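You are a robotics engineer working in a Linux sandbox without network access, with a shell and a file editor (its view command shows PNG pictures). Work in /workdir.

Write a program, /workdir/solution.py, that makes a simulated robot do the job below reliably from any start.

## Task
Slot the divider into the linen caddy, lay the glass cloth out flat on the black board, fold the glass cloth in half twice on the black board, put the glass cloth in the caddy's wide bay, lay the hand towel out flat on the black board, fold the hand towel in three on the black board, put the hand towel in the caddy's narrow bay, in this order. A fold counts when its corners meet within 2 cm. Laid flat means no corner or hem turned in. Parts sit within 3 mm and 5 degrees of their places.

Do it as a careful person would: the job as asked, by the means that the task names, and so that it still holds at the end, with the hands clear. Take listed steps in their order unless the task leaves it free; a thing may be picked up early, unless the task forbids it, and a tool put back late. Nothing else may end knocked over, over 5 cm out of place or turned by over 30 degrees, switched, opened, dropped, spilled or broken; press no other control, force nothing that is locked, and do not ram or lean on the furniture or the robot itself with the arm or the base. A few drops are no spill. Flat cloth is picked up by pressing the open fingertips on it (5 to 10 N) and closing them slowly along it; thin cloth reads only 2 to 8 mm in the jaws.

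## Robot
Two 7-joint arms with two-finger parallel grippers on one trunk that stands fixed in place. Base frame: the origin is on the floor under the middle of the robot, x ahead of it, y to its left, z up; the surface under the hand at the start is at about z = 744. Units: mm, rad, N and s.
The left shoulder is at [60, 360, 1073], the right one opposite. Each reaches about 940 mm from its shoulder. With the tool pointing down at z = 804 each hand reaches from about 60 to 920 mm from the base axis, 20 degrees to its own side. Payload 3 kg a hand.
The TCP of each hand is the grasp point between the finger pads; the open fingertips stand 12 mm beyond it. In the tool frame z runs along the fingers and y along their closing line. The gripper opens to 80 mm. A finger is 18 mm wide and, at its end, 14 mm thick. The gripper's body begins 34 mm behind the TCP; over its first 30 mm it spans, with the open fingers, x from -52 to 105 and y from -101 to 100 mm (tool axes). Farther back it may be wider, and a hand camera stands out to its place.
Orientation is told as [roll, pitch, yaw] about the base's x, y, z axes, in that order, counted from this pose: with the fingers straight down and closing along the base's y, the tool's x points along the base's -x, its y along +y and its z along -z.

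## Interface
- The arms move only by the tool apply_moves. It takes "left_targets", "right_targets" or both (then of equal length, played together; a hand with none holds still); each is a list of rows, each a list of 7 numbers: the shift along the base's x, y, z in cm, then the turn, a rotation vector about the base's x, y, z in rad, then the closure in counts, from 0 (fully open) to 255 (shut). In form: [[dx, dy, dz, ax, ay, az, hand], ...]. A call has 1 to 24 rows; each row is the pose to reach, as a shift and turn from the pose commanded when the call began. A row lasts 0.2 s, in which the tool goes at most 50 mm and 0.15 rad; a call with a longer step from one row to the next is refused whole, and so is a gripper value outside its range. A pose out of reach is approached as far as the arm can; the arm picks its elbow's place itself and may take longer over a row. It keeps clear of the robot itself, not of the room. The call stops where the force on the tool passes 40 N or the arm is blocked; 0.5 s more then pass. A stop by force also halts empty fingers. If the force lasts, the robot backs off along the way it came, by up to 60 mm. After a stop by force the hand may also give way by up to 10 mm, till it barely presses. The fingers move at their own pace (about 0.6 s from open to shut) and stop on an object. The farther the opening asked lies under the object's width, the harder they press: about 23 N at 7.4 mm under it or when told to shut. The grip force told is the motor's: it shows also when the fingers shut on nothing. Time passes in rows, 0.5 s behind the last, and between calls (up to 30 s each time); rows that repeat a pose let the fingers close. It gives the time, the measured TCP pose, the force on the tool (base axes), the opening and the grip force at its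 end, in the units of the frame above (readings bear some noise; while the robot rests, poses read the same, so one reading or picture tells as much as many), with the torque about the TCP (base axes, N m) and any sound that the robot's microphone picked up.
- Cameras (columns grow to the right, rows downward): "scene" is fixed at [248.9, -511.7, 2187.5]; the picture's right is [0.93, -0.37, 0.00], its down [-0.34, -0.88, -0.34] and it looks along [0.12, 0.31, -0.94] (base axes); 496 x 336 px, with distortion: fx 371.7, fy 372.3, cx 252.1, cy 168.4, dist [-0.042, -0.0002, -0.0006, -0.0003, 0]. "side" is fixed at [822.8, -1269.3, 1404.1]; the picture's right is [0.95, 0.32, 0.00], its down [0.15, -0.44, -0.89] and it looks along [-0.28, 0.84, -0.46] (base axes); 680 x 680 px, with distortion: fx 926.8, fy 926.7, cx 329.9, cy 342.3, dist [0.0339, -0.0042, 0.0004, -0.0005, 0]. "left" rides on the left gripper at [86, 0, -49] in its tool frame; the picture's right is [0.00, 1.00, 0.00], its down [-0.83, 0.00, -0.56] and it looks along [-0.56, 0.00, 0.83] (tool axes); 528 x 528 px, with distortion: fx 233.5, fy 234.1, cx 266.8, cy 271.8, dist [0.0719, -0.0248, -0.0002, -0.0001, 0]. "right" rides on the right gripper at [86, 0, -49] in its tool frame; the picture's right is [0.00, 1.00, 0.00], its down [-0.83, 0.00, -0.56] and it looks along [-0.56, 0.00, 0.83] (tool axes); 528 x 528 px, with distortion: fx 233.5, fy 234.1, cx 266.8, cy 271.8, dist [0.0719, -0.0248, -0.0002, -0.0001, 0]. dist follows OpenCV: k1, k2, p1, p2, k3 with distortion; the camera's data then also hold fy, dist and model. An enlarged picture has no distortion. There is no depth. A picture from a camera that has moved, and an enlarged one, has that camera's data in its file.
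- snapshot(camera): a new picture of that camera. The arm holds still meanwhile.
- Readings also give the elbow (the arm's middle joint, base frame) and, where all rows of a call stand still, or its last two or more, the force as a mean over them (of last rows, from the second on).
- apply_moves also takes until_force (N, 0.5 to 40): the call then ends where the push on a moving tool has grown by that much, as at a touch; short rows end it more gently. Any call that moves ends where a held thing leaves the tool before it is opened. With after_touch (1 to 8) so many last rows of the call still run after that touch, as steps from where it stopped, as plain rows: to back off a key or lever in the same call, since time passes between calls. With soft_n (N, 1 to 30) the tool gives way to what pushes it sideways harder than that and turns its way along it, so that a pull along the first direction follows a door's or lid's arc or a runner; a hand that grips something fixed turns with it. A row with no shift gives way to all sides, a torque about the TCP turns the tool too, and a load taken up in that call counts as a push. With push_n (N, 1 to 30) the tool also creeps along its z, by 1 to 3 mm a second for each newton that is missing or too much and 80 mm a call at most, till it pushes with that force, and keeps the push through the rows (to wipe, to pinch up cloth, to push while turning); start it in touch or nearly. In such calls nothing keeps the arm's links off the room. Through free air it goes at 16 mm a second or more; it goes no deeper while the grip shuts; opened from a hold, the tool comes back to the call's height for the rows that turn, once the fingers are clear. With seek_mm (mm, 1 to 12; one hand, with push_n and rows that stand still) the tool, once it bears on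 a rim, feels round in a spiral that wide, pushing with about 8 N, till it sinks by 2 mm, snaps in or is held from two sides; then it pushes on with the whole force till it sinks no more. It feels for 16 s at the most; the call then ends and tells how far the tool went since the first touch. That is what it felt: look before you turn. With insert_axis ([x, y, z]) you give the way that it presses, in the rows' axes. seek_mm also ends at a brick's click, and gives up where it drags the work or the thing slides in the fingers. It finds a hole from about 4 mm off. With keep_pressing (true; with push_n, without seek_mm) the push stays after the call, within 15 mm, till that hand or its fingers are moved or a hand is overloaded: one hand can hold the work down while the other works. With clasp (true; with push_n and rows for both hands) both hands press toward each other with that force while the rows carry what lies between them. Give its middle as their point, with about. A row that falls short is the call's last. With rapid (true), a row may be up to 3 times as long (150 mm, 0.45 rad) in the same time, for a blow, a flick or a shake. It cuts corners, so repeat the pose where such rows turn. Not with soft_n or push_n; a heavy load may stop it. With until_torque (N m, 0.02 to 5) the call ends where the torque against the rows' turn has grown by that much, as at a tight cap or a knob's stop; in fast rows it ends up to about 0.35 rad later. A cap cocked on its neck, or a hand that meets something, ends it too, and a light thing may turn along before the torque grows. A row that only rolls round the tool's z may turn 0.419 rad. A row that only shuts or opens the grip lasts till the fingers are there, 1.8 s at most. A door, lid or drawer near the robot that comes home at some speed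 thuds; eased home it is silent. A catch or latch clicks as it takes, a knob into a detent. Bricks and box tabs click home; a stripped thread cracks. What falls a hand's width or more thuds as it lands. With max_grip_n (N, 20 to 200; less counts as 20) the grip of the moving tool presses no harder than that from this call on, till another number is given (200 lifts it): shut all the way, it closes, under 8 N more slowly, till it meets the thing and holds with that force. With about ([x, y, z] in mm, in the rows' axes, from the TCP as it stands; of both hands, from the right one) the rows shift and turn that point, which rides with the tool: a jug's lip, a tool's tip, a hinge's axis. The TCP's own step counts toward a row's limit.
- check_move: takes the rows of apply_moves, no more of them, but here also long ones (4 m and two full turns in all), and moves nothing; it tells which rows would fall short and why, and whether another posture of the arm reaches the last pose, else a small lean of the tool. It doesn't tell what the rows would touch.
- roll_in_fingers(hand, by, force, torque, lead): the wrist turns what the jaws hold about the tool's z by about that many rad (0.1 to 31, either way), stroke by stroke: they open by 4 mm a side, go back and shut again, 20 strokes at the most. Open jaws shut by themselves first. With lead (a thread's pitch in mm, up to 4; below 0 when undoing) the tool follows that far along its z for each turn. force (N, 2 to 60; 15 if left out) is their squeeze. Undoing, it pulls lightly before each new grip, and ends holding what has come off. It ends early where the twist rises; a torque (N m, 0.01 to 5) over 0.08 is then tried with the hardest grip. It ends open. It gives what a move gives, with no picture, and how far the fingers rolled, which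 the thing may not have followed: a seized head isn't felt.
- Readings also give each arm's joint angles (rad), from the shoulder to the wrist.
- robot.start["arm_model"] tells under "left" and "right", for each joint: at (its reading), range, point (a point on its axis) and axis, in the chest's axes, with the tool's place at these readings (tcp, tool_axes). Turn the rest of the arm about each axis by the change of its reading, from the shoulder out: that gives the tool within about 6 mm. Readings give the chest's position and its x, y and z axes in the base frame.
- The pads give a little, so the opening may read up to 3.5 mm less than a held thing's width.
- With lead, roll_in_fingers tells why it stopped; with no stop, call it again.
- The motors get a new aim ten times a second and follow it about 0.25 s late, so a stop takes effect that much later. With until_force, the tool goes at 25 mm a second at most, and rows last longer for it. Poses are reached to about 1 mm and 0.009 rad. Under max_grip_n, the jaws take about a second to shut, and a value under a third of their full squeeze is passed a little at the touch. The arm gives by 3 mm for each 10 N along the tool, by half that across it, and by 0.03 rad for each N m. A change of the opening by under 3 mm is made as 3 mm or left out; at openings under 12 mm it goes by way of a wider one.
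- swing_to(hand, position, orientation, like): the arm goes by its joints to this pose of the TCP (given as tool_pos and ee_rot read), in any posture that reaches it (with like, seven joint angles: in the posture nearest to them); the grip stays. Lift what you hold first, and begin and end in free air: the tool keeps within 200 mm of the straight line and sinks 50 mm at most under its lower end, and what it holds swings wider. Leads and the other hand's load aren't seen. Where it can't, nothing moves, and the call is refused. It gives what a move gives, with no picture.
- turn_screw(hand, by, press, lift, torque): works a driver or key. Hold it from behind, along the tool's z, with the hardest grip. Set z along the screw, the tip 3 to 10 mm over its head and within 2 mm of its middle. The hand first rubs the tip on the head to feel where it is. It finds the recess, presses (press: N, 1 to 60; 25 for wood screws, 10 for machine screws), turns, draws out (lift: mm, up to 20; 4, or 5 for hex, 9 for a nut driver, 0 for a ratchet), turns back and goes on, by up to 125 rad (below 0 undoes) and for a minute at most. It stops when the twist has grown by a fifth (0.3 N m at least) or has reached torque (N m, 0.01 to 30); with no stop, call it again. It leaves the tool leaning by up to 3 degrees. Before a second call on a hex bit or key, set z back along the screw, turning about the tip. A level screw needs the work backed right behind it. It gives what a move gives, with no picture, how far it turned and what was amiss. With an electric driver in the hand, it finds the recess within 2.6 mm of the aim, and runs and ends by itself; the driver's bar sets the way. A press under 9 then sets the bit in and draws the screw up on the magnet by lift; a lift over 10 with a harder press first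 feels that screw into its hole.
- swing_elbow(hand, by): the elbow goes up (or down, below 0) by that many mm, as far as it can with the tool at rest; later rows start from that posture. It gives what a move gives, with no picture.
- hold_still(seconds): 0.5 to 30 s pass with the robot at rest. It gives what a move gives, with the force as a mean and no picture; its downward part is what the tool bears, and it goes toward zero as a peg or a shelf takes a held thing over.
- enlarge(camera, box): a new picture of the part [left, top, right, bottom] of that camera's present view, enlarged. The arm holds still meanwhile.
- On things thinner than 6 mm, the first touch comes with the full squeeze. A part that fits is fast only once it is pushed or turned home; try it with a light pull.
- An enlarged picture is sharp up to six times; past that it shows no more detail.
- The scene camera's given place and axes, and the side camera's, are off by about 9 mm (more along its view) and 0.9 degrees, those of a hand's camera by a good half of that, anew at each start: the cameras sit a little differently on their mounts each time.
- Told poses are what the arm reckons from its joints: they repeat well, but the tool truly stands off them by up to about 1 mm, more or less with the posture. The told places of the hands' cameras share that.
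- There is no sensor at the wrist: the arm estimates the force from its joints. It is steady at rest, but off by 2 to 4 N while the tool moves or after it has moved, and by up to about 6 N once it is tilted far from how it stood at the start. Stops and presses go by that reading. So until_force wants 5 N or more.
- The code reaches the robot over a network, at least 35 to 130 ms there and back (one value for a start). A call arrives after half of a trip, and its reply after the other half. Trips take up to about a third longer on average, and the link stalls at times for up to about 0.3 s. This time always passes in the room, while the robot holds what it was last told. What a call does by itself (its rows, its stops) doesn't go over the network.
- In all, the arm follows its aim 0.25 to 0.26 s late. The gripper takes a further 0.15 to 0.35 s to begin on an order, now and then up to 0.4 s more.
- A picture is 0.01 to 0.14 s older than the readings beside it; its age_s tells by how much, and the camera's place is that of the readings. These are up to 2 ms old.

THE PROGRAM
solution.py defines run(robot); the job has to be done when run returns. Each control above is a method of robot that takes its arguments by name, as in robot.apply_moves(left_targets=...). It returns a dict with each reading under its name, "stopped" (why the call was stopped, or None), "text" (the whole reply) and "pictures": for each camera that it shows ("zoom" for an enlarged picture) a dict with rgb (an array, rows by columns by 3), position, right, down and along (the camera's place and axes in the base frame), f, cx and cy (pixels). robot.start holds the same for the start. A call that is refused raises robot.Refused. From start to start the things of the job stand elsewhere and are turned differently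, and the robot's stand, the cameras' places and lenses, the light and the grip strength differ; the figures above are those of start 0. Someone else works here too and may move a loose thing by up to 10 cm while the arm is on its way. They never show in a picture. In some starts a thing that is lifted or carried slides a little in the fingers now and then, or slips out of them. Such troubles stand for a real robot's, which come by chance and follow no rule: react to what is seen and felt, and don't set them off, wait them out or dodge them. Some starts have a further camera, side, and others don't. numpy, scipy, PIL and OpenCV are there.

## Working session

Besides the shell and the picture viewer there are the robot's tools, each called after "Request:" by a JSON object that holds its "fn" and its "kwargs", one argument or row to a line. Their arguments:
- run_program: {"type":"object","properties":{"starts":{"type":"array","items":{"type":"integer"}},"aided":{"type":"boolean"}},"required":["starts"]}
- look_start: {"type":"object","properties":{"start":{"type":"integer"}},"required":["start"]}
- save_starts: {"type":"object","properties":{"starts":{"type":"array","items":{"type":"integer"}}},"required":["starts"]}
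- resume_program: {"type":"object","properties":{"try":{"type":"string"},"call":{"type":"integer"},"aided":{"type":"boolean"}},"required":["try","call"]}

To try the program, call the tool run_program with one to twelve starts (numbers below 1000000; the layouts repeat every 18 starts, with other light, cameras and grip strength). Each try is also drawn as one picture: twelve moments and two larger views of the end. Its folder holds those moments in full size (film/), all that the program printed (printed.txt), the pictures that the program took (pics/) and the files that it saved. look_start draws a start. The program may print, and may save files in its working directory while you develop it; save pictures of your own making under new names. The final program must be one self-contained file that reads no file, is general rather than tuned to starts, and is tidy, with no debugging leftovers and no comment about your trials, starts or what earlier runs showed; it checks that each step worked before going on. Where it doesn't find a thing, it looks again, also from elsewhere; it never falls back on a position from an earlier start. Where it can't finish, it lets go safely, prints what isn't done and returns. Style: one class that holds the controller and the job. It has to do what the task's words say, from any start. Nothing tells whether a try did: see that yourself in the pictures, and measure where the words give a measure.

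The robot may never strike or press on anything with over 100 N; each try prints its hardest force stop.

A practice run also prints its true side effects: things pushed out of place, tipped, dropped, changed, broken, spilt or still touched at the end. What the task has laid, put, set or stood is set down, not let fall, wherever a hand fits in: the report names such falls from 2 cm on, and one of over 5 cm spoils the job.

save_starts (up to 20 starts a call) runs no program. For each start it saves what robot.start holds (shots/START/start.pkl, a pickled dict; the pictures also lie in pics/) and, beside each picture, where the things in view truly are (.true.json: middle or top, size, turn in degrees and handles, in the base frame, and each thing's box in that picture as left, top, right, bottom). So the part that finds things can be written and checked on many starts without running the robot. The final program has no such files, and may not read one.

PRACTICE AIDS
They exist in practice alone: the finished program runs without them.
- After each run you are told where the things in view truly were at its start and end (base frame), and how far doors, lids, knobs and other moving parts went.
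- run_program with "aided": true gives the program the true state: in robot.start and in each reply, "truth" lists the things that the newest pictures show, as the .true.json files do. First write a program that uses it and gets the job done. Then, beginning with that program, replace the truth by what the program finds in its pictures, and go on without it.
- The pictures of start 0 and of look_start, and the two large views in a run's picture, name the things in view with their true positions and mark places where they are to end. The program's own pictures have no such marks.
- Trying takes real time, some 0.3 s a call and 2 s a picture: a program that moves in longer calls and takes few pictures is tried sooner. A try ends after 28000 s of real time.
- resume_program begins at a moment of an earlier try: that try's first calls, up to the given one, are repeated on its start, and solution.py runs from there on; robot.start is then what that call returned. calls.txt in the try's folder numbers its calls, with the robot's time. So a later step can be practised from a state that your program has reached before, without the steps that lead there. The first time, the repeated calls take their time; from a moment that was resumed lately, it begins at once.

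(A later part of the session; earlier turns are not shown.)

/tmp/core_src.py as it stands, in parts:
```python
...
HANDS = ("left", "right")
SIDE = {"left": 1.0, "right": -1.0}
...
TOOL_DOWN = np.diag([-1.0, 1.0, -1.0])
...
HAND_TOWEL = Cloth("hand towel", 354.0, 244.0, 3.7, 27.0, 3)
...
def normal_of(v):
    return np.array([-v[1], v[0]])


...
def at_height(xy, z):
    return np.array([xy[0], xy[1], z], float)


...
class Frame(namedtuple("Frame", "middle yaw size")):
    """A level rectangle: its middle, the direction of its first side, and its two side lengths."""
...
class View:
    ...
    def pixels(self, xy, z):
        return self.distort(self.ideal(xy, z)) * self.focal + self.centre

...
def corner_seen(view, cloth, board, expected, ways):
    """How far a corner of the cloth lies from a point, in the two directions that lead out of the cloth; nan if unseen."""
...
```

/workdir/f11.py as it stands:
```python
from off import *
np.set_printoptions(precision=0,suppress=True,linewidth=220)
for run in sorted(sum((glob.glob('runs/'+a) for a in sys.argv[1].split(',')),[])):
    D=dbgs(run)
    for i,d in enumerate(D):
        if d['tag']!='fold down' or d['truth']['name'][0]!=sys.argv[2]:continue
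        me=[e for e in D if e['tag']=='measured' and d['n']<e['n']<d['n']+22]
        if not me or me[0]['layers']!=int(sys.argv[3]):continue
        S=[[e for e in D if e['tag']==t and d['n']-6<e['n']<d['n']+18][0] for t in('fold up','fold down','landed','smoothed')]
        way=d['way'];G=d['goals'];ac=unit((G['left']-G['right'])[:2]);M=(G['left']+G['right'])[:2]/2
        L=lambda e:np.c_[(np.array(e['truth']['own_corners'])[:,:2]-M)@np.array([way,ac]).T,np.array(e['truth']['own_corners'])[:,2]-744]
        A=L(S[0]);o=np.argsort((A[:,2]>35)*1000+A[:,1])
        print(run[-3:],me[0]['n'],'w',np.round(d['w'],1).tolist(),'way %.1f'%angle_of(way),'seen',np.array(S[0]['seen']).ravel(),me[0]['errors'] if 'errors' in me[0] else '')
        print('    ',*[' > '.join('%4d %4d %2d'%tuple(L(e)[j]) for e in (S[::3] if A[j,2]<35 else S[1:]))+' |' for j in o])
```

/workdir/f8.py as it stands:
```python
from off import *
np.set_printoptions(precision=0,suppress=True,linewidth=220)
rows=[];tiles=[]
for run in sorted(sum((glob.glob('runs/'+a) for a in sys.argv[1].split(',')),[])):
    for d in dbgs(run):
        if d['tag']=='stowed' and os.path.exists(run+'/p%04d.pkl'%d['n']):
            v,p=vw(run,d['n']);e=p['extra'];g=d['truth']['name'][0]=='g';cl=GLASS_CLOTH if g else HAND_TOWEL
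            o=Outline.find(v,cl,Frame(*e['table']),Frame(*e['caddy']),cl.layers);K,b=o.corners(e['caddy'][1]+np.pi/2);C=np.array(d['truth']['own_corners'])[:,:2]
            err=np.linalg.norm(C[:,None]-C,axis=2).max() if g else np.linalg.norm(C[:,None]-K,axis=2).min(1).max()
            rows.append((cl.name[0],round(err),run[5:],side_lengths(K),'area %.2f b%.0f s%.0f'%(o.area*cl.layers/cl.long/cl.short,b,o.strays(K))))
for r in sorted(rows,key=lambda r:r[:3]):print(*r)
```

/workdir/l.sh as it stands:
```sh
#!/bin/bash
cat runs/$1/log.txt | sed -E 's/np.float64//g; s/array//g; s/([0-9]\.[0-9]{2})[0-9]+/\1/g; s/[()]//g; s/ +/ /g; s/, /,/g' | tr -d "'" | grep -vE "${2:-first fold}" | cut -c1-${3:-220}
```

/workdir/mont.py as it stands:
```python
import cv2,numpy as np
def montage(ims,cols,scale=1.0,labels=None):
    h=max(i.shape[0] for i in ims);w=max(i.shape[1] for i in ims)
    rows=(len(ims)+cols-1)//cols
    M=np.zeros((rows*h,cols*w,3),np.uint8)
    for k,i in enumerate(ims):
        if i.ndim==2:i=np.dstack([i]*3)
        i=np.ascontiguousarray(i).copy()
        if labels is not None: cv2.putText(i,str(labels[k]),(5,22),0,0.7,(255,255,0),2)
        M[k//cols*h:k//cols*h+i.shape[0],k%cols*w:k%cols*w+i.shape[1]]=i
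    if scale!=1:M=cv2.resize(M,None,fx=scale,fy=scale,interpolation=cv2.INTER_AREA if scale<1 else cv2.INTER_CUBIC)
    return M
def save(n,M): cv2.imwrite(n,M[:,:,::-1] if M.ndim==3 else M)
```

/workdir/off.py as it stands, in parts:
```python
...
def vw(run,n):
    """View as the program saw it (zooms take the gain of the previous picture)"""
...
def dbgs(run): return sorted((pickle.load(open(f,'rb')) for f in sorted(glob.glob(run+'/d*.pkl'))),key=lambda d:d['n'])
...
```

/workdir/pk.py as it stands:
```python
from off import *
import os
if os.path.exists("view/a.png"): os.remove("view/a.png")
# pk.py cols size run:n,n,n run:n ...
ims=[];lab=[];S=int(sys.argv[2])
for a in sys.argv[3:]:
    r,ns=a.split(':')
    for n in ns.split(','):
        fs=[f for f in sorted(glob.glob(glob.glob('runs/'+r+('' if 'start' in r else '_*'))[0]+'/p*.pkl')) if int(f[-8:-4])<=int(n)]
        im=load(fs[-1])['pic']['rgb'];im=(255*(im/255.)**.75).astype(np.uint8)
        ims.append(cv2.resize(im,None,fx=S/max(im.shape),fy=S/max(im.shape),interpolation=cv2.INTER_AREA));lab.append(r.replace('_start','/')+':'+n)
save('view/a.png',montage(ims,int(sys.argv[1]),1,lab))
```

View /workdir/view/a.png

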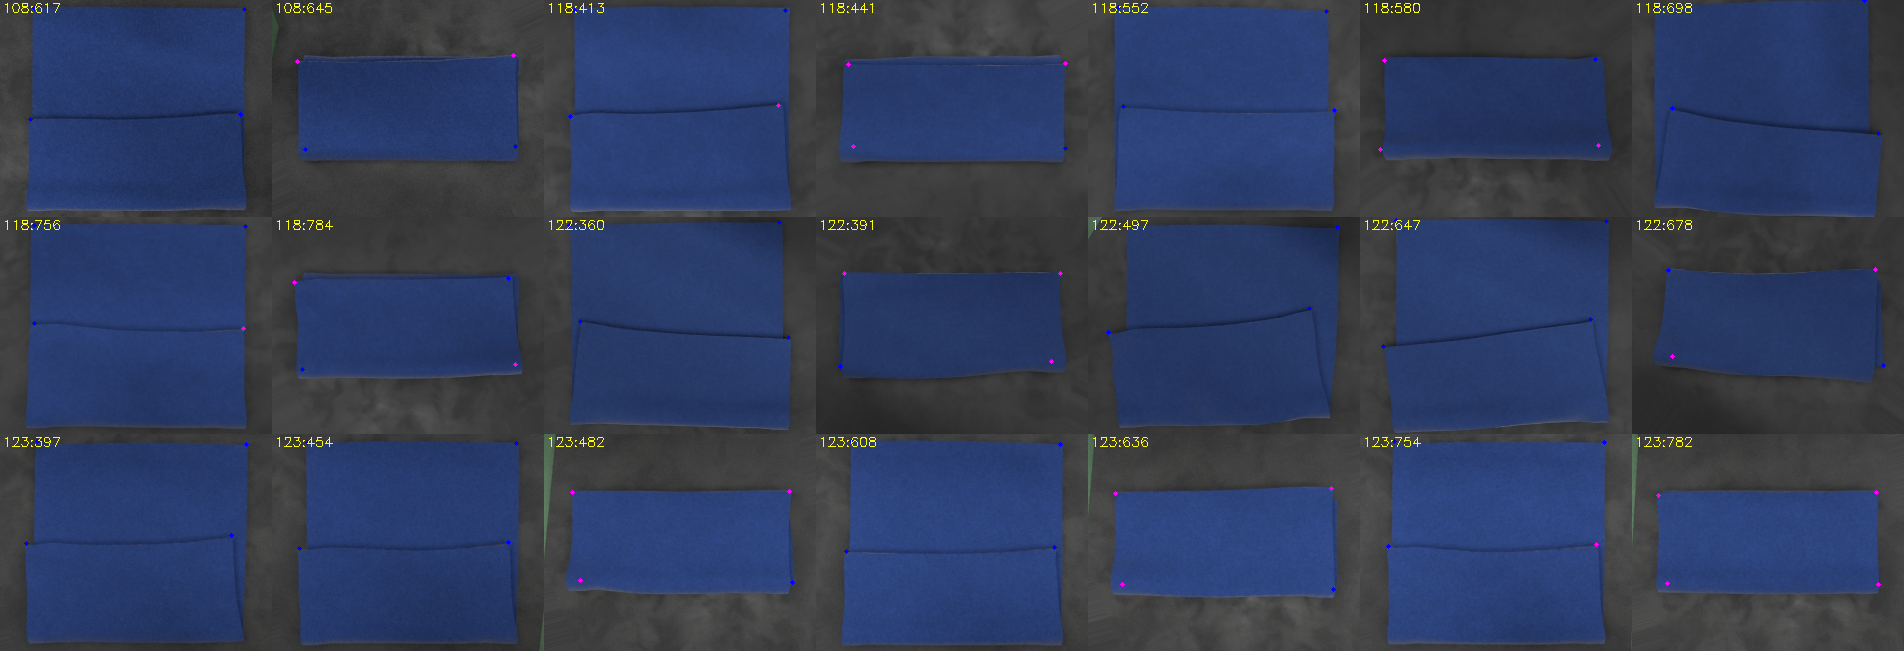

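```bash
cd /workdir && python3 f11.py '102*' g 2; grep -h "fold up" runs/102_start{116,118,121,122}/log.txt | cut -c1-110 | grep nan
```

```text
108 248 w [1.9, 1.7] way 0.0 seen [ 8. 28. 31. 27.] [5. 2. 2. 9.]
       13 -156  4 >   13 -158  4 |  -13  152  1 >   -2  152  1 |    0 -150 32 >   13 -154  4 >   14 -153  3 |  -20  153 34 >  -10  150 25 >    0  154 10 |
108 456 w [1.5, 1.9] way -0.0 seen [  3. -24. -12. -25.] [-1.  5.  4. 10.]
       -9 -159  1 >    3 -155  1 |    9  152  7 >    7  154  6 |  -14 -156 36 >   -8 -155 24 >   -1 -153 14 |   -2  146 35 >    9  147 14 >    9  147 12 |
109 201 w [1.8, 1.8] way -3.1 seen [ 4. -7.  4. -4.] [ 6. 10.  3. 16.]
        0 -155  2 >    3 -155  1 |    3  155  1 >    2  156  1 |  -14 -146 24 >   -4 -148  2 >    0 -154  3 |   -9  153 36 >    2  155 10 >    3  155  5 |
111 171 w [1.9, 1.9] way -3.1 seen [-10.  27.   5.  20.] [ 4.  4.  6. 15.]
       12 -154  1 >   10 -157  1 |   -8  155  1 >    0  152  1 |   -6 -148 25 >   12 -148 11 >   17 -147  6 |  -11  138 43 >    5  155  9 >    4  154 10 |
111 384 w [1.9, 1.9] way -3.1 seen [19.  6. 18. 20.] [ 2.  3.  5. 16.]
       -9 -146 15 >   -2 -162  1 |    2  147  1 >   10  146  1 |   -7 -156 37 >    3 -155 19 >    3 -157 11 |  -12  143 27 >    0  148  3 >    0  149  1 |
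111 633 w [1.9, 2.4] way -3.1 seen [ 11. -18.  -7. -14.] [ 0.  2.  2. 14.]
      -15 -154  1 >  -10 -157  1 |   11  154  1 >   11  154  1 |  -17 -149 36 >   -8 -144 20 >   -6 -153 15 |   -4  137 24 >    4  140  3 >    8  145  4 |
112 207 w [1.6, 1.6] way 0.1 seen [-12.   8.  -6.   8.] [ 3.  7.  5. 15.]
        4 -152  9 >    4 -155  2 |  -10  155  1 >   -4  157  1 |   -9 -147 30 >    2 -155  5 >    2 -156  4 |  -19  147 23 >    5  146  9 >    6  147  4 |
113 303 w [2.1, 1.8] way 0.0 seen [-36.  20. -24.  12.] [ 7.  2.  6. 18.]
       10 -156  1 >    6 -156  1 |   -4  156  1 >    0  156  1 |   -9 -148 24 >    8 -145  4 >   20 -145  1 |  -19  144 25 >    0  151  1 >    9  156  1 |
113 670 w [2.3, 1.8] way -0.0 seen [-9.  9. -3.  2.] [ 3.  7.  4. 13.]
        0 -150 12 >    0 -152 12 |    0  154  4 >    1  153  4 |  -10 -142 28 >    3 -149 14 >    2 -149 14 |  -12  142 33 >   -5  145 17 >   -2  147 16 |
114 216 w [1.9, 2.6] way 3.1 seen [  9. -30. -12. -22.] [  8. -32.   6.  17.]
      -10 -151  3 >   -6 -152  1 |   13  154 10 >    8  153 12 |  -17 -139 38 >   -5 -140 18 >    0 -147 13 |    2  149 36 >   12  150 17 >   24  138  7 |
114 371 w [1.9, 1.6] way -3.1 seen [8. 0. 8. 5.] [ 4.  7.  3. 15.]
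        1 -154  9 >    1 -155  8 |    3  157  6 >    2  156  4 |  -10 -151 35 >    1 -154 11 >    1 -155  9 |  -12  156 30 >   -2  155 16 >   -1  155 12 |
114 564 w [2.2, 1.9] way 3.1 seen [ 6.  6.  4. 10.] [ 1.  6.  4. 14.]
        1 -151  7 >    2 -155  6 |    0  153 10 >    4  154  5 |   -8 -149 35 >    2 -152  7 >    2 -153  7 |   -8  144 33 >   -1  150 15 >    0  152 12 |
116 191 w [2.0, 2.0] way -3.0 seen [-12.  -3. -25. -11.] [ 4.  7.  4. 12.]
       -6 -151  1 >    0 -151  1 |    4  150 11 >    4  155  9 |  -22 -138 24 >   -4 -143  3 >   -5 -143  3 |   -3  151 34 >    7  151 11 >    8  151  9 |
118 281 w [1.8, 1.8] way 0.1 seen [19.  6. 10.  6.] [ 8.  9.  4. 18.]
       -6 -153  1 >   -5 -153  1 |    0  154  1 >    8  156  1 |  -12 -149 35 >   -2 -152  6 >   -2 -151  6 |   -4  159 35 >    4  156 17 >    4  156 13 |
121 194 w [2.0, 1.9] way -3.1 seen [-20.  29.  -4.  19.] [ 5.  7.  3. 12.]
       13 -153  3 >    2 -153  3 |   -8  157  2 >    0  157  1 |   -2 -146 35 >    7 -148  4 >    6 -147  3 |  -21  146 25 >   -2  152  3 >    0  158  2 |
122 158 w [1.9, 1.9] way -3.0 seen [14.  4. 25. 14.] [ 5.  4.  4. 19.]
        7 -152  1 >    6 -151  1 |   -5  150 10 >   -5  151  8 |   -6 -152 30 >    0 -153 16 >    0 -154 13 |  -13  156 35 >   -6  152 15 >   -6  153  9 |
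123 268 w [2.1, 1.7] way -3.1 seen [ 1.  5. 15.  5.] [ 4. 11.  2. 19.]
        6 -155  2 >    8 -155  1 |   -8  157 10 >   -9  159  3 |   -1 -144 36 >    2 -149 15 >    1 -149 15 |  -14  145 37 >  -10  140 23 >    0  145 12 |
124 232 w [1.8, 2.0] way 0.2 seen [10.  6. 12.  6.] [ 7.  6.  2. 18.]
       -2 -154  1 >    0 -155  1 |    0  154  2 >    0  154  2 |   -7 -152 36 >    1 -151 17 >    3 -152 14 |  -13  145 30 >   -2  155  5 >   -3  156  4 |
[341 623|1771] DBG fold up {'seen': [[nan, nan], [19.0, 3.0]]} [[670, -380, 751], [592, -144, 747], [367, -222
[346 631|1807] DBG fold up {'seen': [[nan, nan], [21.0, -0.0]]} [[672, -382, 751], [599, -145, 747], [367, -22
[351 640|1845] DBG fold up {'seen': [[nan, nan], [20.0, -1.0]]} [[672, -383, 751], [598, -146, 747], [367, -22
[675 1170|3125] DBG fold up {'seen': [[4.0, nan], [29.0, 29.0]]} [[402, 86, 750], [643, 43, 747], [599, -203, 
[680 1180|3154] DBG fold up {'seen': [[nan, nan], [nan, nan]]} [[402, 95, 750], [642, 49, 747], [598, -204, 82
[685 1191|3184] DBG fold up {'seen': [[nan, nan], [nan, nan]]} [[400, 93, 750], [640, 48, 747], [598, -205, 82
[370 666|1913] DBG fold up {'seen': [[nan, nan], [7.0, nan]]} [[755, 125, 747], [759, -120, 747], [529, -120, 
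[375 674|1944] DBG fold up {'seen': [[nan, nan], [13.0, nan]]} [[756, 126, 747], [765, -119, 747], [529, -120,
[380 682|1982] DBG fold up {'seen': [[nan, nan], [16.0, -12.5]]} [[760, 124, 747], [768, -121, 747], [529, -11
[336 603|1628] DBG fold up {'seen': [[nan, nan], [nan, nan]]} [[553, -186, 748], [660, -410, 747], [447, -512,
[342 614|1662] DBG fold up {'seen': [[nan, nan], [nan, nan]]} [[552, -182, 748], [662, -405, 747], [447, -512,
[348 624|1697] DBG fold up {'seen': [[nan, nan], [nan, nan]]} [[557, -182, 748], [665, -406, 747], [447, -513,
[625 1101|2941] DBG fold up {'seen': [[nan, nan], [nan, nan]]} [[455, -526, 833], [349, -310, 836], [574, -220
[630 1109|2965] DBG fold up {'seen': [[nan, nan], [nan, nan]]} [[455, -525, 833], [349, -311, 836], [579, -223
[635 1118|2994] DBG fold up {'seen': [[nan, nan], [nan, nan]]} [[455, -525, 833], [349, -311, 835], [579, -223
```

```bash
cd /workdir && rm -f view/a.png; python3 pk.py 6 310 102_start116:350,351 102_start118:684,685 102_start121:379,380 102_start122:347,348,634,635 102_start108:604,605
```

```text
(no output)
```

View /workdir/view/a.png

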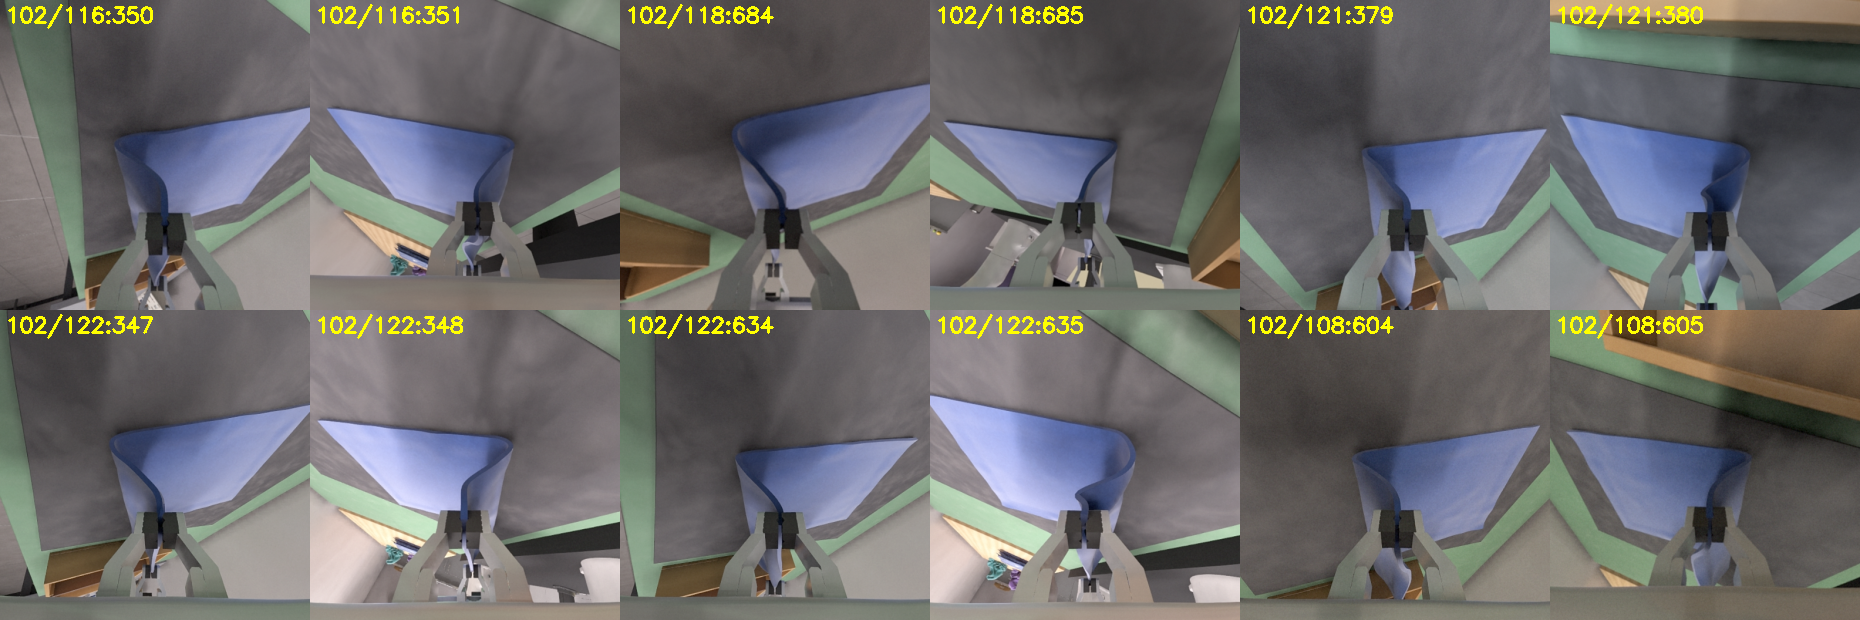

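```bash
cd /workdir; sed -n 1,135p src/b1_view.py
```

```text
class Frame(namedtuple("Frame", "middle yaw size")):
    """A level rectangle: its middle, the direction of its first side, and its two side lengths."""

    @property
    def axes(self):
        return np.array([heading(self.yaw), normal_of(heading(self.yaw))])

    def world(self, local):
        return self.middle + np.asarray(local, float) @ self.axes

    def local(self, xy):
        return (np.asarray(xy, float)[..., :2] - self.middle) @ self.axes.T

    def corners(self):
        return self.world(np.array([[-1, -1], [1, -1], [1, 1], [-1, 1]]) * self.size / 2)

    def outside(self, xy):
        """How far points lie outside the rectangle; below 0 inside."""
        return np.max(np.abs(self.local(xy)) - self.size / 2, axis=-1)

    def grown(self, by):
        return self._replace(size=self.size + by)

    def facing(self, yaw):
        """The same rectangle with the first side nearest to a direction."""
        quarters = round(wrap(yaw - self.yaw) / (np.pi / 2))
        return Frame(self.middle, wrap(self.yaw + quarters * np.pi / 2), self.size[::-1] if quarters % 2 else self.size)

    @staticmethod
    def through(corners):
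        """The rectangle that comes nearest to four corners, given in the order of its own."""
        first, second = np.array([[-1, 1, 1, -1], [-1, -1, 1, 1]]) @ corners / 2
        return Frame(corners.mean(axis=0), angle_of(first - normal_of(second)), np.linalg.norm([first, second], axis=1))

    @staticmethod
    def around(points, yaw=0.0):
        middle, size, degrees = cv2.minAreaRect(np.asarray(points, np.float32))
        return Frame(np.array(middle), np.radians(degrees), np.array(size)).facing(yaw)


class View:
    """A picture with its camera.

    mount corrects a hand camera's told place (shift and turn, in its own axes); gain scales the colours.
    """

    def __init__(self, picture, mount=None, gain=1.0):
        self.picture, self.gain = picture, gain
        self.last_row = np.inf if mount is None else FINGER_ROW
        self.eye = np.array(picture["position"], float)
        self.axes = np.array([picture["right"], picture["down"], picture["along"]], float).T
        if mount is not None:
            self.eye = self.eye + self.axes @ mount[:3]
            self.axes = self.axes @ turn(mount[3:])
        self.focal = np.array([picture["f"], picture.get("fy") or picture["f"]], float)
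        self.centre = np.array([picture["cx"], picture["cy"]], float)
        self.lens = np.zeros(5) if picture.get("dist") is None else np.array(picture["dist"], float)

    @property
    def rgb(self):
        return (self.picture["rgb"] * self.gain).astype(np.float32)

    @property
    def size(self):
        return np.array(self.picture["rgb"].shape[1::-1])

    def distort(self, ideal):
        k1, k2, p1, p2, k3 = self.lens
        x, y = ideal[..., 0], ideal[..., 1]
        r2 = np.minimum(x * x + y * y, 3.0)
        gain = 1 + r2 * (k1 + r2 * (k2 + r2 * k3))
        return np.stack([x * gain + 2 * p1 * x * y + p2 * (r2 + 2 * x * x),
                         y * gain + p1 * (r2 + 2 * y * y) + 2 * p2 * x * y], -1)

    def ideal(self, xy, z):
        xy = np.asarray(xy, float)
        seen = (xy - self.eye[:2]) @ self.axes[:2] + (np.asarray(z, float) - self.eye[2])[..., None] * self.axes[2]
        return seen[..., :2] / np.maximum(seen[..., 2:], 1.0)

    def pixels(self, xy, z):
        return self.distort(self.ideal(xy, z)) * self.focal + self.centre

    def shows(self, xy, z):
        """Whether points are in the picture, clear of the hand's own fingers."""
        ideal = self.ideal(xy, z)
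        pixels = self.distort(ideal) * self.focal + self.centre
        inside = np.all((pixels >= 1) & (pixels <= self.size - 2), axis=-1)
        return inside & (ideal[..., 1] < self.last_row)

    def on_level(self, pixels, z):
        """Where the rays of pixels meet a height."""
        bent = (np.asarray(pixels, float) - self.centre) / self.focal
        ideal = bent
        for _ in range(6):
            ideal = ideal + bent - self.distort(ideal)
        rays = ideal @ self.axes[:, :2].T + self.axes[:, 2]
        return self.eye[:2] + rays[..., :2] * ((z - self.eye[2]) / rays[..., 2])[..., None]

    def colours(self, xy, z):
        """The colours at a grid of points."""
        pixels = self.pixels(xy, z).astype(np.float32)
        return cv2.remap(self.rgb, pixels, None, cv2.INTER_LINEAR, borderMode=cv2.BORDER_REPLICATE)


class Plan:
    """A picture redrawn to scale as it falls on a level plane; rows run along x, columns along y."""

    def __init__(self, view, middle, reach, z, step):
        self.step, self.origin = step, np.asarray(middle[:2], float) - reach
        ticks = np.arange(0, 2 * reach, step)
        self.xy = self.origin + np.stack(np.meshgrid(ticks, ticks, indexing="ij"), -1)
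        self.seen = view.shows(self.xy, z)
        self.rgb = view.colours(self.xy, z)


def greenness(rgb):
    return (rgb[..., 1] - np.maximum(rgb[..., 0], 0.5 * (rgb[..., 0] + rgb[..., 2]))) / (rgb[..., 1] + 8)


def is_green(rgb):
    return (greenness(rgb) > 0.1) & (rgb[..., 2] < 1.2 * rgb[..., 1])


def is_grey(rgb):
    return (np.ptp(rgb, axis=-1) < 0.3 * rgb.max(axis=-1) + 2) & (greenness(rgb) < 0.06)


def is_wood(rgb):
    red, green, blue = np.moveaxis(rgb, -1, 0)
    return (red > 1.08 * green) & (green > 1.04 * blue) & (red > 1.25 * blue + 4)


def redness(rgb):
    return (rgb[..., 0] - rgb[..., 1]) / (rgb[..., 0] + 8)
```

```bash
cd /workdir && cat > t22.py <<'E'
from off import *
np.set_printoptions(precision=0,suppress=True,linewidth=220)
for run in sorted(glob.glob('runs/102*')+glob.glob('runs/101*')):
    D=dbgs(run)
    for i,d in enumerate(D):
        if d['tag']!='fold up' or d['truth']['name'][0]!='h':continue
        dn=[e for e in D[i:] if e['tag']=='fold down'];me=[e for e in D[i:] if e['tag']=='measured']
        if not me or me[0]['layers']!=2 or me[0]['n']>d['n']+30:continue
        way=dn[0]['way'];G=dn[0]['goals'];ac=normal_of(way)*np.sign(normal_of(way)@(G['left']-G['right'])[:2])
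        C=np.array(d['truth']['own_corners']);C=C[np.argsort(C[:,2])[:2]];C=C[np.argsort(-C[:,:2]@ac)];out=[]
        for k,h in enumerate(HANDS):
            v,p=vw(run,d['n']-1+k);v.last_row=.3
            out+=[v.pixels(C[k,:2],748.),corner_seen(v,HAND_TOWEL,Frame(*p['extra']['board']),at_height(C[k],748),np.array([way,SIDE[h]*ac])),'lean %.2f'%((Rotation.from_euler('xyz',p['state'][h+'_ee_rot']).as_matrix()@TOOL_DOWN)[:2,2]@way)]
        print(run[5:],d['n'],np.array(d['seen']).ravel(),*out)
E
python3 t22.py
```

```text
101_start102 382 [ nan  nan  nan  -5. -10.   7.] [ 36. 215.] [nan nan] lean 0.30 [500. 189.] [ 4. -0.] lean 0.30
101_start102 387 [ nan  nan  nan   1. -13.   8.] [ 30. 220.] [nan nan] lean 0.29 [509. 185.] [ 5. -1.] lean 0.29
101_start102 392 [ nan  nan  nan   2. -15.   8.] [ 30. 223.] [nan nan] lean 0.29 [510. 183.] [ 5. -1.] lean 0.29
101_start106 387 [-1. nan nan -1.  3. -4.] [-10. 197.] [ 6. nan] lean 0.18 [495. 209.] [3. 1.] lean 0.29
101_start106 392 [  6.  nan  nan   8.   5. -10.] [-17. 196.] [ 9. nan] lean 0.18 [503. 211.] [3. 1.] lean 0.30
101_start106 397 [ 5. nan nan  9.  4. 12.] [-17. 193.] [ 8. nan] lean 0.18 [501. 212.] [3. 0.] lean 0.29
101_start92 414 [ 1. 23. 17. 17. 20.  4.] [ 42. 179.] [6. 1.] lean 0.29 [489. 227.] [8. 0.] lean 0.29
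101_start97 299 [ 15. -10.  10.   7. -20.  15.] [496. 218.] [2. 1.] lean 0.29 [ 51. 190.] [13.  1.] lean 0.29
102_start108 605 [ 8.  5. 12.  6.] [507. 199.] [3. 3.] lean 0.30 [ 35. 202.] [ 6. -2.] lean 0.29
102_start109 351 [ 18. -13.  10. -15.] [ 16. 218.] [8. 1.] lean 0.26 [505. 184.] [ 9. -1.] lean 0.30
102_start112 357 [20.  3. 29.  1.] [523. 200.] [8. 0.] lean 0.29 [ 26. 213.] [15.  1.] lean 0.29
102_start116 341 [nan nan 19.  3.] [546. 171.] [nan nan] lean 0.29 [ 38. 188.] [10.  0.] lean 0.29
102_start116 346 [nan nan 21. -0.] [546. 177.] [nan nan] lean 0.29 [ 37. 187.] [11.  0.] lean 0.29
102_start116 351 [nan nan 20. -1.] [546. 177.] [nan nan] lean 0.29 [ 34. 183.] [10.  0.] lean 0.29
102_start118 401 [12.  4. 25.  6.] [502. 205.] [10.  2.] lean 0.30 [ 43. 212.] [20.  1.] lean 0.30
102_start118 538 [19. 13. 30. 12.] [ 25. 196.] [8. 3.] lean 0.30 [496. 221.] [7. 1.] lean 0.30
102_start118 675 [ 4. nan 29. 29.] [542. 152.] [15. nan] lean 0.29 [ 36. 207.] [16.  1.] lean 0.29
102_start118 680 [nan nan nan nan] [556. 147.] [nan nan] lean 0.29 [ 32. 206.] [nan nan] lean 0.29
102_start118 685 [nan nan nan nan] [555. 143.] [nan nan] lean 0.29 [ 31. 208.] [15.  2.] lean 0.29
102_start118 743 [ 3. -7. -9. -5.] [ 48. 217.] [8. 2.] lean 0.29 [470. 204.] [8. 1.] lean 0.30
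102_start121 370 [nan nan  7. nan] [513. 215.] [nan nan] lean 0.29 [ 32. 200.] [12.  0.] lean 0.29
102_start121 375 [nan nan 13. nan] [517. 215.] [nan nan] lean 0.29 [ 27. 198.] [12. -0.] lean 0.29
102_start121 380 [ nan  nan  16. -12.] [518. 219.] [nan nan] lean 0.29 [ 23. 196.] [12.  0.] lean 0.29
102_start122 336 [nan nan nan nan] [520. 171.] [ 2. -1.] lean 0.29 [ 29. 195.] [nan nan] lean 0.29
102_start122 342 [nan nan nan nan] [523. 165.] [nan nan] lean 0.29 [ 24. 199.] [nan nan] lean 0.28
102_start122 348 [nan nan nan nan] [537. 157.] [nan nan] lean 0.29 [ 16. 188.] [nan nan] lean 0.29
102_start122 485 [-16.  31.  19.  30.] [517. 148.] [13. -1.] lean 0.29 [ 34. 213.] [12.  0.] lean 0.29
102_start122 625 [nan nan nan nan] [502. 210.] [nan nan] lean 0.30 [  1. 150.] [nan nan] lean 0.29
102_start122 630 [nan nan nan nan] [500. 215.] [nan nan] lean 0.29 [ -0. 145.] [nan nan] lean 0.29
102_start122 635 [nan nan nan nan] [502. 216.] [nan nan] lean 0.29 [ -6. 144.] [nan nan] lean 0.29
102_start123 385 [  9. -22.   0. -18.] [ 42. 232.] [4. 1.] lean 0.29 [508. 195.] [8. 1.] lean 0.29
102_start123 441 [  5. -19. -10. -16.] [ 43. 230.] [2. 2.] lean 0.29 [498. 195.] [7. 0.] lean 0.29
102_start123 596 [ 16. -12.  18. -11.] [ 31. 221.] [3. 1.] lean 0.29 [523. 201.] [6. 1.] lean 0.29
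102_start123 742 [ -5. -17. -14. -14.] [ 49. 228.] [2. 1.] lean 0.30 [495. 201.] [6. 1.] lean 0.29
102_start124 433 [ 13. -20.  -6. -16.] [ 43. 226.] [9. 0.] lean 0.30 [494. 198.] [5. 0.] lean 0.29
```

```bash
cd /workdir && grep -h -A2 "DBG peeled" runs/102_start{113,114,124,108,118,122}/log.txt | cut -c1-230 | sed 's/np.float64//g; s/.support.*\]\]}//'
```

```text
[384 646|1806] DBG peeled {'w': 4.8} [[497, 128, 801], [511, 112, 770], [509, 116, 750], [476, 105, 831]] 0.22
[386 649|1822] DBG carry {'z': (756.2), 'f': array([0.9, 0.4, 3.7])} [[510, 152, 755], [497, 127, 748], [497, 136, 745], [502, 143, 784]] 0.24
[388 652|1844] DBG carry {'z': (756.2), 'f': array([-1.1,  0.1,  0.7])} [[478, 135, 746], [480, 104, 747], [486, 113, 745], [490, 131, 760]] 0.26
--
[401 674|1918] DBG peeled {'w': 6.9} [[489, 124, 795], [478, 110, 792], [502, 135, 777], [500, 118, 827]] 0.21
[404 681|1969] DBG carry {'w': 6.9, 'shift': array([ 0.3, -1.1]),  [[391, -478, 1008], [377, -483, 995], [416, -545, 848], [395, -494, 1037]] 0.11
[406 687|2011] DBG carry {'z': (754.9), 'f': array([1.5, 2.1, 3.3])} [[590, -483, 761], [576, -485, 748], [451, -546, 747], [589, -498, 785]] 0.21
--
[421 696|1987] DBG peeled {'w': 9.0} [[429, -78, 809], [433, -83, 807], [454, -88, 753], [432, -81, 813]] 0.2
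[424 703|2026] DBG carry {'w': 8.0, 'shift': array([-0.4, -1. ]),  [[635, -414, 1012], [628, -416, 1013], [614, -485, 843], [632, -419, 1018]] 0.12
[426 709|2064] DBG carry {'z': (749.8), 'f': array([1. , 1. , 1.8])} [[428, -424, 765], [421, -426, 763], [569, -483, 747], [433, -421, 774]] 0.21
--
[629 1052|3013] DBG peeled {'w': 8.3} [[704, 112, 799], [697, 116, 798], [695, 113, 793], [699, 111, 802]] 0.21
[632 1058|3046] DBG carry {'w': 7.4, 'shift': array([-1.4, -0.8]),  [[675, -415, 1000], [662, -413, 1001], [636, -417, 989], [652, -416, 1008]] 0.09
[634 1064|3077] DBG carry {'z': (755.2), 'f': array([ 0.6, -1.4,  4.2])} [[476, -412, 762], [467, -412, 765], [423, -423, 747], [456, -416, 760]] 0.2
--
[361 619|1655] DBG peeled {'w': 8.0} [[590, -282, 806], [583, -279, 806], [581, -270, 767], [590, -268, 835]] 0.19
[364 627|1704] DBG carry {'w': 7.5, 'shift': array([ 0.4, -0.4]),  [[358, -742, 1009], [356, -748, 1008], [356, -746, 983], [347, -739, 1040]] 0.07
[366 634|1739] DBG carry {'z': (760.4), 'f': array([ 1.4, -0.8,  3.7])} [[549, -744, 762], [548, -751, 761], [553, -746, 747], [540, -738, 795]] 0.19
--
[482 834|2303] DBG peeled {'w': 11.5} [[593, -113, 763], [601, -308, 824], [527, -328, 818], [494, -126, 762]] 0.28
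[485 841|2337] DBG carry {'w': 11.0, 'shift': array([0.5, 1.7]),  [[258, -538, 859], [324, -558, 1063], [336, -638, 1061], [289, -629, 841]] 0.07
[487 848|2366] DBG carry {'z': (759.9), 'f': array([ 2.2, -1. ,  4.2])} [[329, -535, 770], [517, -558, 788], [533, -627, 783], [326, -639, 760]] 0.28
--
[506 848|2528] DBG peeled {'w': 6.9} [[671, 63, 811], [667, 67, 815], [662, 48, 814], [662, 68, 793]] 0.22
[509 855|2559] DBG carry {'w': 6.4, 'shift': array([ -0.2, 115.9]),  [[332, -557, 1018], [335, -552, 1022], [320, -549, 1020], [337, -544, 1001]] 0.06
[511 861|2588] DBG carry {'z': (761.2), 'f': array([ 1.9, -0.9,  4.1])} [[524, -557, 784], [530, -552, 786], [511, -548, 786], [535, -542, 768]] 0.22
--
[653 1097|3155] DBG peeled {'w': 10.6} [[594, -95, 756], [524, 90, 804], [449, 69, 830], [498, -125, 764]] 0.28
[656 1102|3178] DBG carry {'w': 9.2, 'shift': array([0. , 0.2]),  [[590, -253, 853], [523, -276, 1047], [536, -352, 1060], [579, -320, 838]] 0.08
[658 1109|3203] DBG carry {'z': (759.1), 'f': array([-1.9, -1. ,  4.7])} [[523, -234, 777], [329, -279, 768], [341, -347, 790], [543, -316, 776]] 0.27
--
[329 560|1513] DBG peeled {'w': 6.6} [[653, 49, 810], [645, 58, 794], [649, 56, 798], [665, 51, 813]] 0.19
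[332 568|1551] DBG carry {'w': 6.3, 'shift': array([ 2.4, 88.5]),  [[317, -652, 1015], [331, -647, 994], [325, -650, 999], [315, -665, 1017]] 0.07
[334 574|1589] DBG carry {'z': (760.1), 'f': array([-0.2,  0.6,  4.3])} [[520, -648, 778], [534, -635, 756], [529, -645, 764], [523, -661, 783]] 0.2
--
[792 1353|3558] DBG peeled {'w': 10.2} [[573, 35, 827], [602, -164, 757], [505, -177, 768], [500, 29, 818]] 0.28
[795 1359|3581] DBG carry {'w': 9.6, 'shift': array([1.5, 2.5]),  [[537, -361, 1066], [555, -381, 845], [596, -450, 849], [528, -443, 1068]] 0.08
[797 1367|3620] DBG carry {'z': (762.4), 'f': array([-3.5,  0.7,  4.2])} [[341, -363, 785], [539, -377, 760], [527, -468, 781], [331, -436, 787]] 0.27
--
[206 378|998] DBG peeled {'w': 8.9} [[644, -201, 806], [638, -207, 781], [639, -204, 791], [650, -207, 798]] 0.2
[209 385|1044] DBG carry {'w': 7.8, 'shift': array([98.9, 95.9]),  [[345, -935, 1021], [339, -936, 986], [337, -942, 995], [339, -949, 1006]] 0.07
[211 392|1080] DBG carry {'z': (759.3), 'f': array([0.8, 1.1, 4.9])} [[540, -938, 775], [538, -939, 755], [533, -948, 758], [533, -951, 769]] 0.21
--
[686 1199|3181] DBG peeled {'w': 13.3} [[536, -452, 765], [440, -297, 800], [360, -340, 820], [453, -509, 755]] 0.26
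[689 1204|3201] DBG carry {'w': 12.9, 'shift': array([0.2, 0.9]),  [[583, -646, 866], [523, -671, 1034], [527, -760, 1050], [567, -735, 838]] 0.08
[691 1210|3225] DBG carry {'z': (760.1), 'f': array([-0.8,  1.5,  4. ])} [[506, -643, 775], [329, -672, 759], [334, -756, 773], [542, -735, 756]] 0.27
```

```bash
cd /workdir && rm -f view/a.png; python3 pk.py 4 400 102_start111:632,640 102_start114:215 102_start108:285; grep -h -B1 -A3 "STOPPED" runs/102_start111/log.txt runs/102_start122/log.txt | cut -c1-200; python3 f8.py '102*,101*' | cut -c1-200
```

```text
[223 413|1051] pinned [(np.float64(4.718835045635842), array([-0.4,  0. ,  8.5])), (np.float64(5.7238600173935765), array([-0.8, -0.4,  7.7]))]
[224 415|1065] STOPPED stopped in row 8 (right hand): the arm was blocked; the commanded pose is now the measured one
[225 417|1072] DBG smoothed {} [[653, -342, 745], [674, -336, 752], [668, -331, 767], [675, -329, 745]] 0.28
[227 421|1077] caddy Frame(middle=array([ 527.1, -705.4]), yaw=np.float64(-0.0066901595089957555), size=array([306., 374.])) [[25, 25], [20, 20]]
[230 423|1083] DBG measured {'layers': 4, 'strict': True, 'errors': array([ 12.3, -12.7,  -0.4,   2.6]), 'skew': 1.97, 'blunt': 5.72, 'strays': 11.21} [[653, -342, 745], [674, -336, 752], [668, -331, 
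--
[499 946|2795] felt {}
[500 948|2807] STOPPED stopped in row 3 (right hand): the force on the tool passed its limit at 40 N (the readings are from after the stop); the commanded pose is now the measured one
[500 948|2807] pinched [('left', False, np.float64(8.12658986491067), 4.8, 7.4, np.float64(4.2)), ('right', False, np.float64(0.7065334070611016), 2.6, 24.0, np.float64(2.7))]
[501 950|2813] lifted [4.8, 2.6]
[502 955|2836] DBG taut {} [[282, -109, 1075], [307, -106, 1038], [295, -116, 988], [309, -188, 961]] 0.11
--
[336 603|1628] DBG fold up {'seen': [[nan, nan], [nan, nan]]} [[553, -186, 748], [660, -410, 747], [447, -512, 837], [355, -286, 824]] 0.75
[338 611|1652] STOPPED stopped in row 3 (left hand): the arm was blocked (arm near the other arm); the commanded pose is now the measured one
[338 611|1652] SPLAY 2
[342 614|1662] DBG fold up {'seen': [[nan, nan], [nan, nan]]} [[552, -182, 748], [662, -405, 747], [447, -512, 836], [354, -287, 825]] 0.75
[345 622|1690] STOPPED stopped in row 2 (left hand): the arm was blocked (arm near the other arm); the commanded pose is now the measured one
[345 622|1690] SPLAY 0
[348 624|1697] DBG fold up {'seen': [[nan, nan], [nan, nan]]} [[557, -182, 748], [665, -406, 747], [447, -513, 835], [356, -288, 825]] 0.75
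[349 627|1707] DBG fold down {'way': array([0.9, 0.4]), 'w': [3.3, 2.6], 'lean': [array([-0.3,  0.5,  0. ]), array([-0.1,  0.5,  0. ])], 'goals': {'left': array([ 447.8, -260.6,  750.7]), 'right': arr
--
[416 743|2069] laid Frame(middle=array([ 500.1, -357.5]), yaw=np.float64(0.398868831600771), size=array([354., 244.])) [(4.8, np.float64(0.16599999999999998)), (14.4, np.float64(0.16250150171579256))]
[420 749|2095] STOPPED stopped in row 3 (right hand): the held thing left the tool; the commanded pose is now the measured one
[425 755|2110] flat? [-123.   -94.8 -187.  -113.9] 7.366142221829477 5.121597284819118 31.354602061992765 0.288616445576379 -14.44026889825085
[425 755|2110] DBG look {} [[595, -229, 750], [669, -451, 761], [751, -425, 751], [627, -268, 752]] 0.28
[425 755|2110] option 0.2731177251401977 [array([ 653.7, -454.8]), array([ 595.2, -227.5])] 244.0 1.1943536709371927
--
[534 936|2550] lifted [12.6]
[537 944|2579] STOPPED stopped in row 1 (right hand): the force on the tool passed its limit at 54 N (the readings are from after the stop); the commanded pose is now the measured one
[542 950|2593] flat? [-152.6 -199.8  -94.3 -237.8] 37.00589520988217 14.92425848066592 14.706871628823166 0.18807365119893624 -49.87243724519536
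[542 950|2593] DBG look {} [[542, -404, 775], [478, -399, 766], [546, -407, 747], [572, -441, 804]] 0.18
[542 950|2594] DBG pair {} [[542, -404, 775], [478, -399, 766], [546, -407, 747], [572, -441, 804]] 0.18
g 9 101_start102 [151. 225. 156. 210.] area 0.99 b8 s14
g 14 102_start116 [153. 218. 157. 222.] area 0.99 b10 s16
g 14 102_start124 [128. 219. 149. 196.] area 0.92 b8 s23
g 15 101_start104 [159. 218. 128. 225.] area 0.98 b8 s21
g 16 101_start94 [152. 223. 148. 209.] area 0.90 b22 s35
g 16 102_start108 [151. 228. 156. 217.] area 1.03 b8 s12
g 17 102_start112 [164. 208. 154. 226.] area 1.00 b8 s13
g 17 102_start118 [131. 229. 156. 217.] area 0.99 b14 s27
g 17 102_start122 [138. 217. 155. 209.] area 1.00 b8 s13
g 21 101_start106 [167. 189. 143. 217.] area 0.99 b6 s25
g 21 102_start121 [154. 227. 140. 207.] area 0.95 b6 s24
g 23 102_start123 [160. 207. 160. 231.] area 1.01 b12 s17
g 26 102_start114 [158. 190. 137. 230.] area 0.95 b10 s22
g 27 102_start109 [157. 221. 145. 219.] area 1.00 b5 s15
g 28 101_start101 [157. 219. 154. 213.] area 0.99 b7 s10
g 28 101_start97 [156. 209. 161. 222.] area 1.03 b7 s9
g 29 101_start99 [158. 232. 148. 199.] area 1.01 b6 s23
g 110 101_start92 [143. 229. 156. 204.] area 0.99 b8 s22
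g 181 102_start114 [145. 222. 128. 236.] area 1.03 b7 s38
g 184 102_start113 [119. 208. 184. 184.] area 0.99 b6 s22
h 13 102_start124 [116. 240. 120. 250.] area 0.99 b6 s6
h 14 102_start121 [123. 253. 119. 251.] area 1.02 b10 s7
h 15 102_start116 [120. 249. 119. 254.] area 1.01 b5 s4
h 18 102_start109 [118. 249. 124. 247.] area 1.03 b9 s11
h 19 102_start123 [123. 248. 121. 237.] area 0.98 b11 s13
h 20 101_start102 [118. 254. 123. 258.] area 1.02 b7 s13
h 21 101_start106 [116. 248. 113. 250.] area 0.97 b10 s7
h 22 101_start97 [124. 251. 113. 254.] area 1.03 b9 s7
h 22 102_start112 [121. 242. 114. 253.] area 0.98 b8 s15
h 29 102_start118 [107. 257. 120. 267.] area 1.02 b9 s15
h 42 102_start108 [100. 279. 121. 255.] area 1.00 b13 s23
h 48 101_start92 [105. 260. 117. 265.] area 1.03 b9 s8
h 49 102_start122 [106. 274. 130. 238.] area 1.06 b9 s13
```

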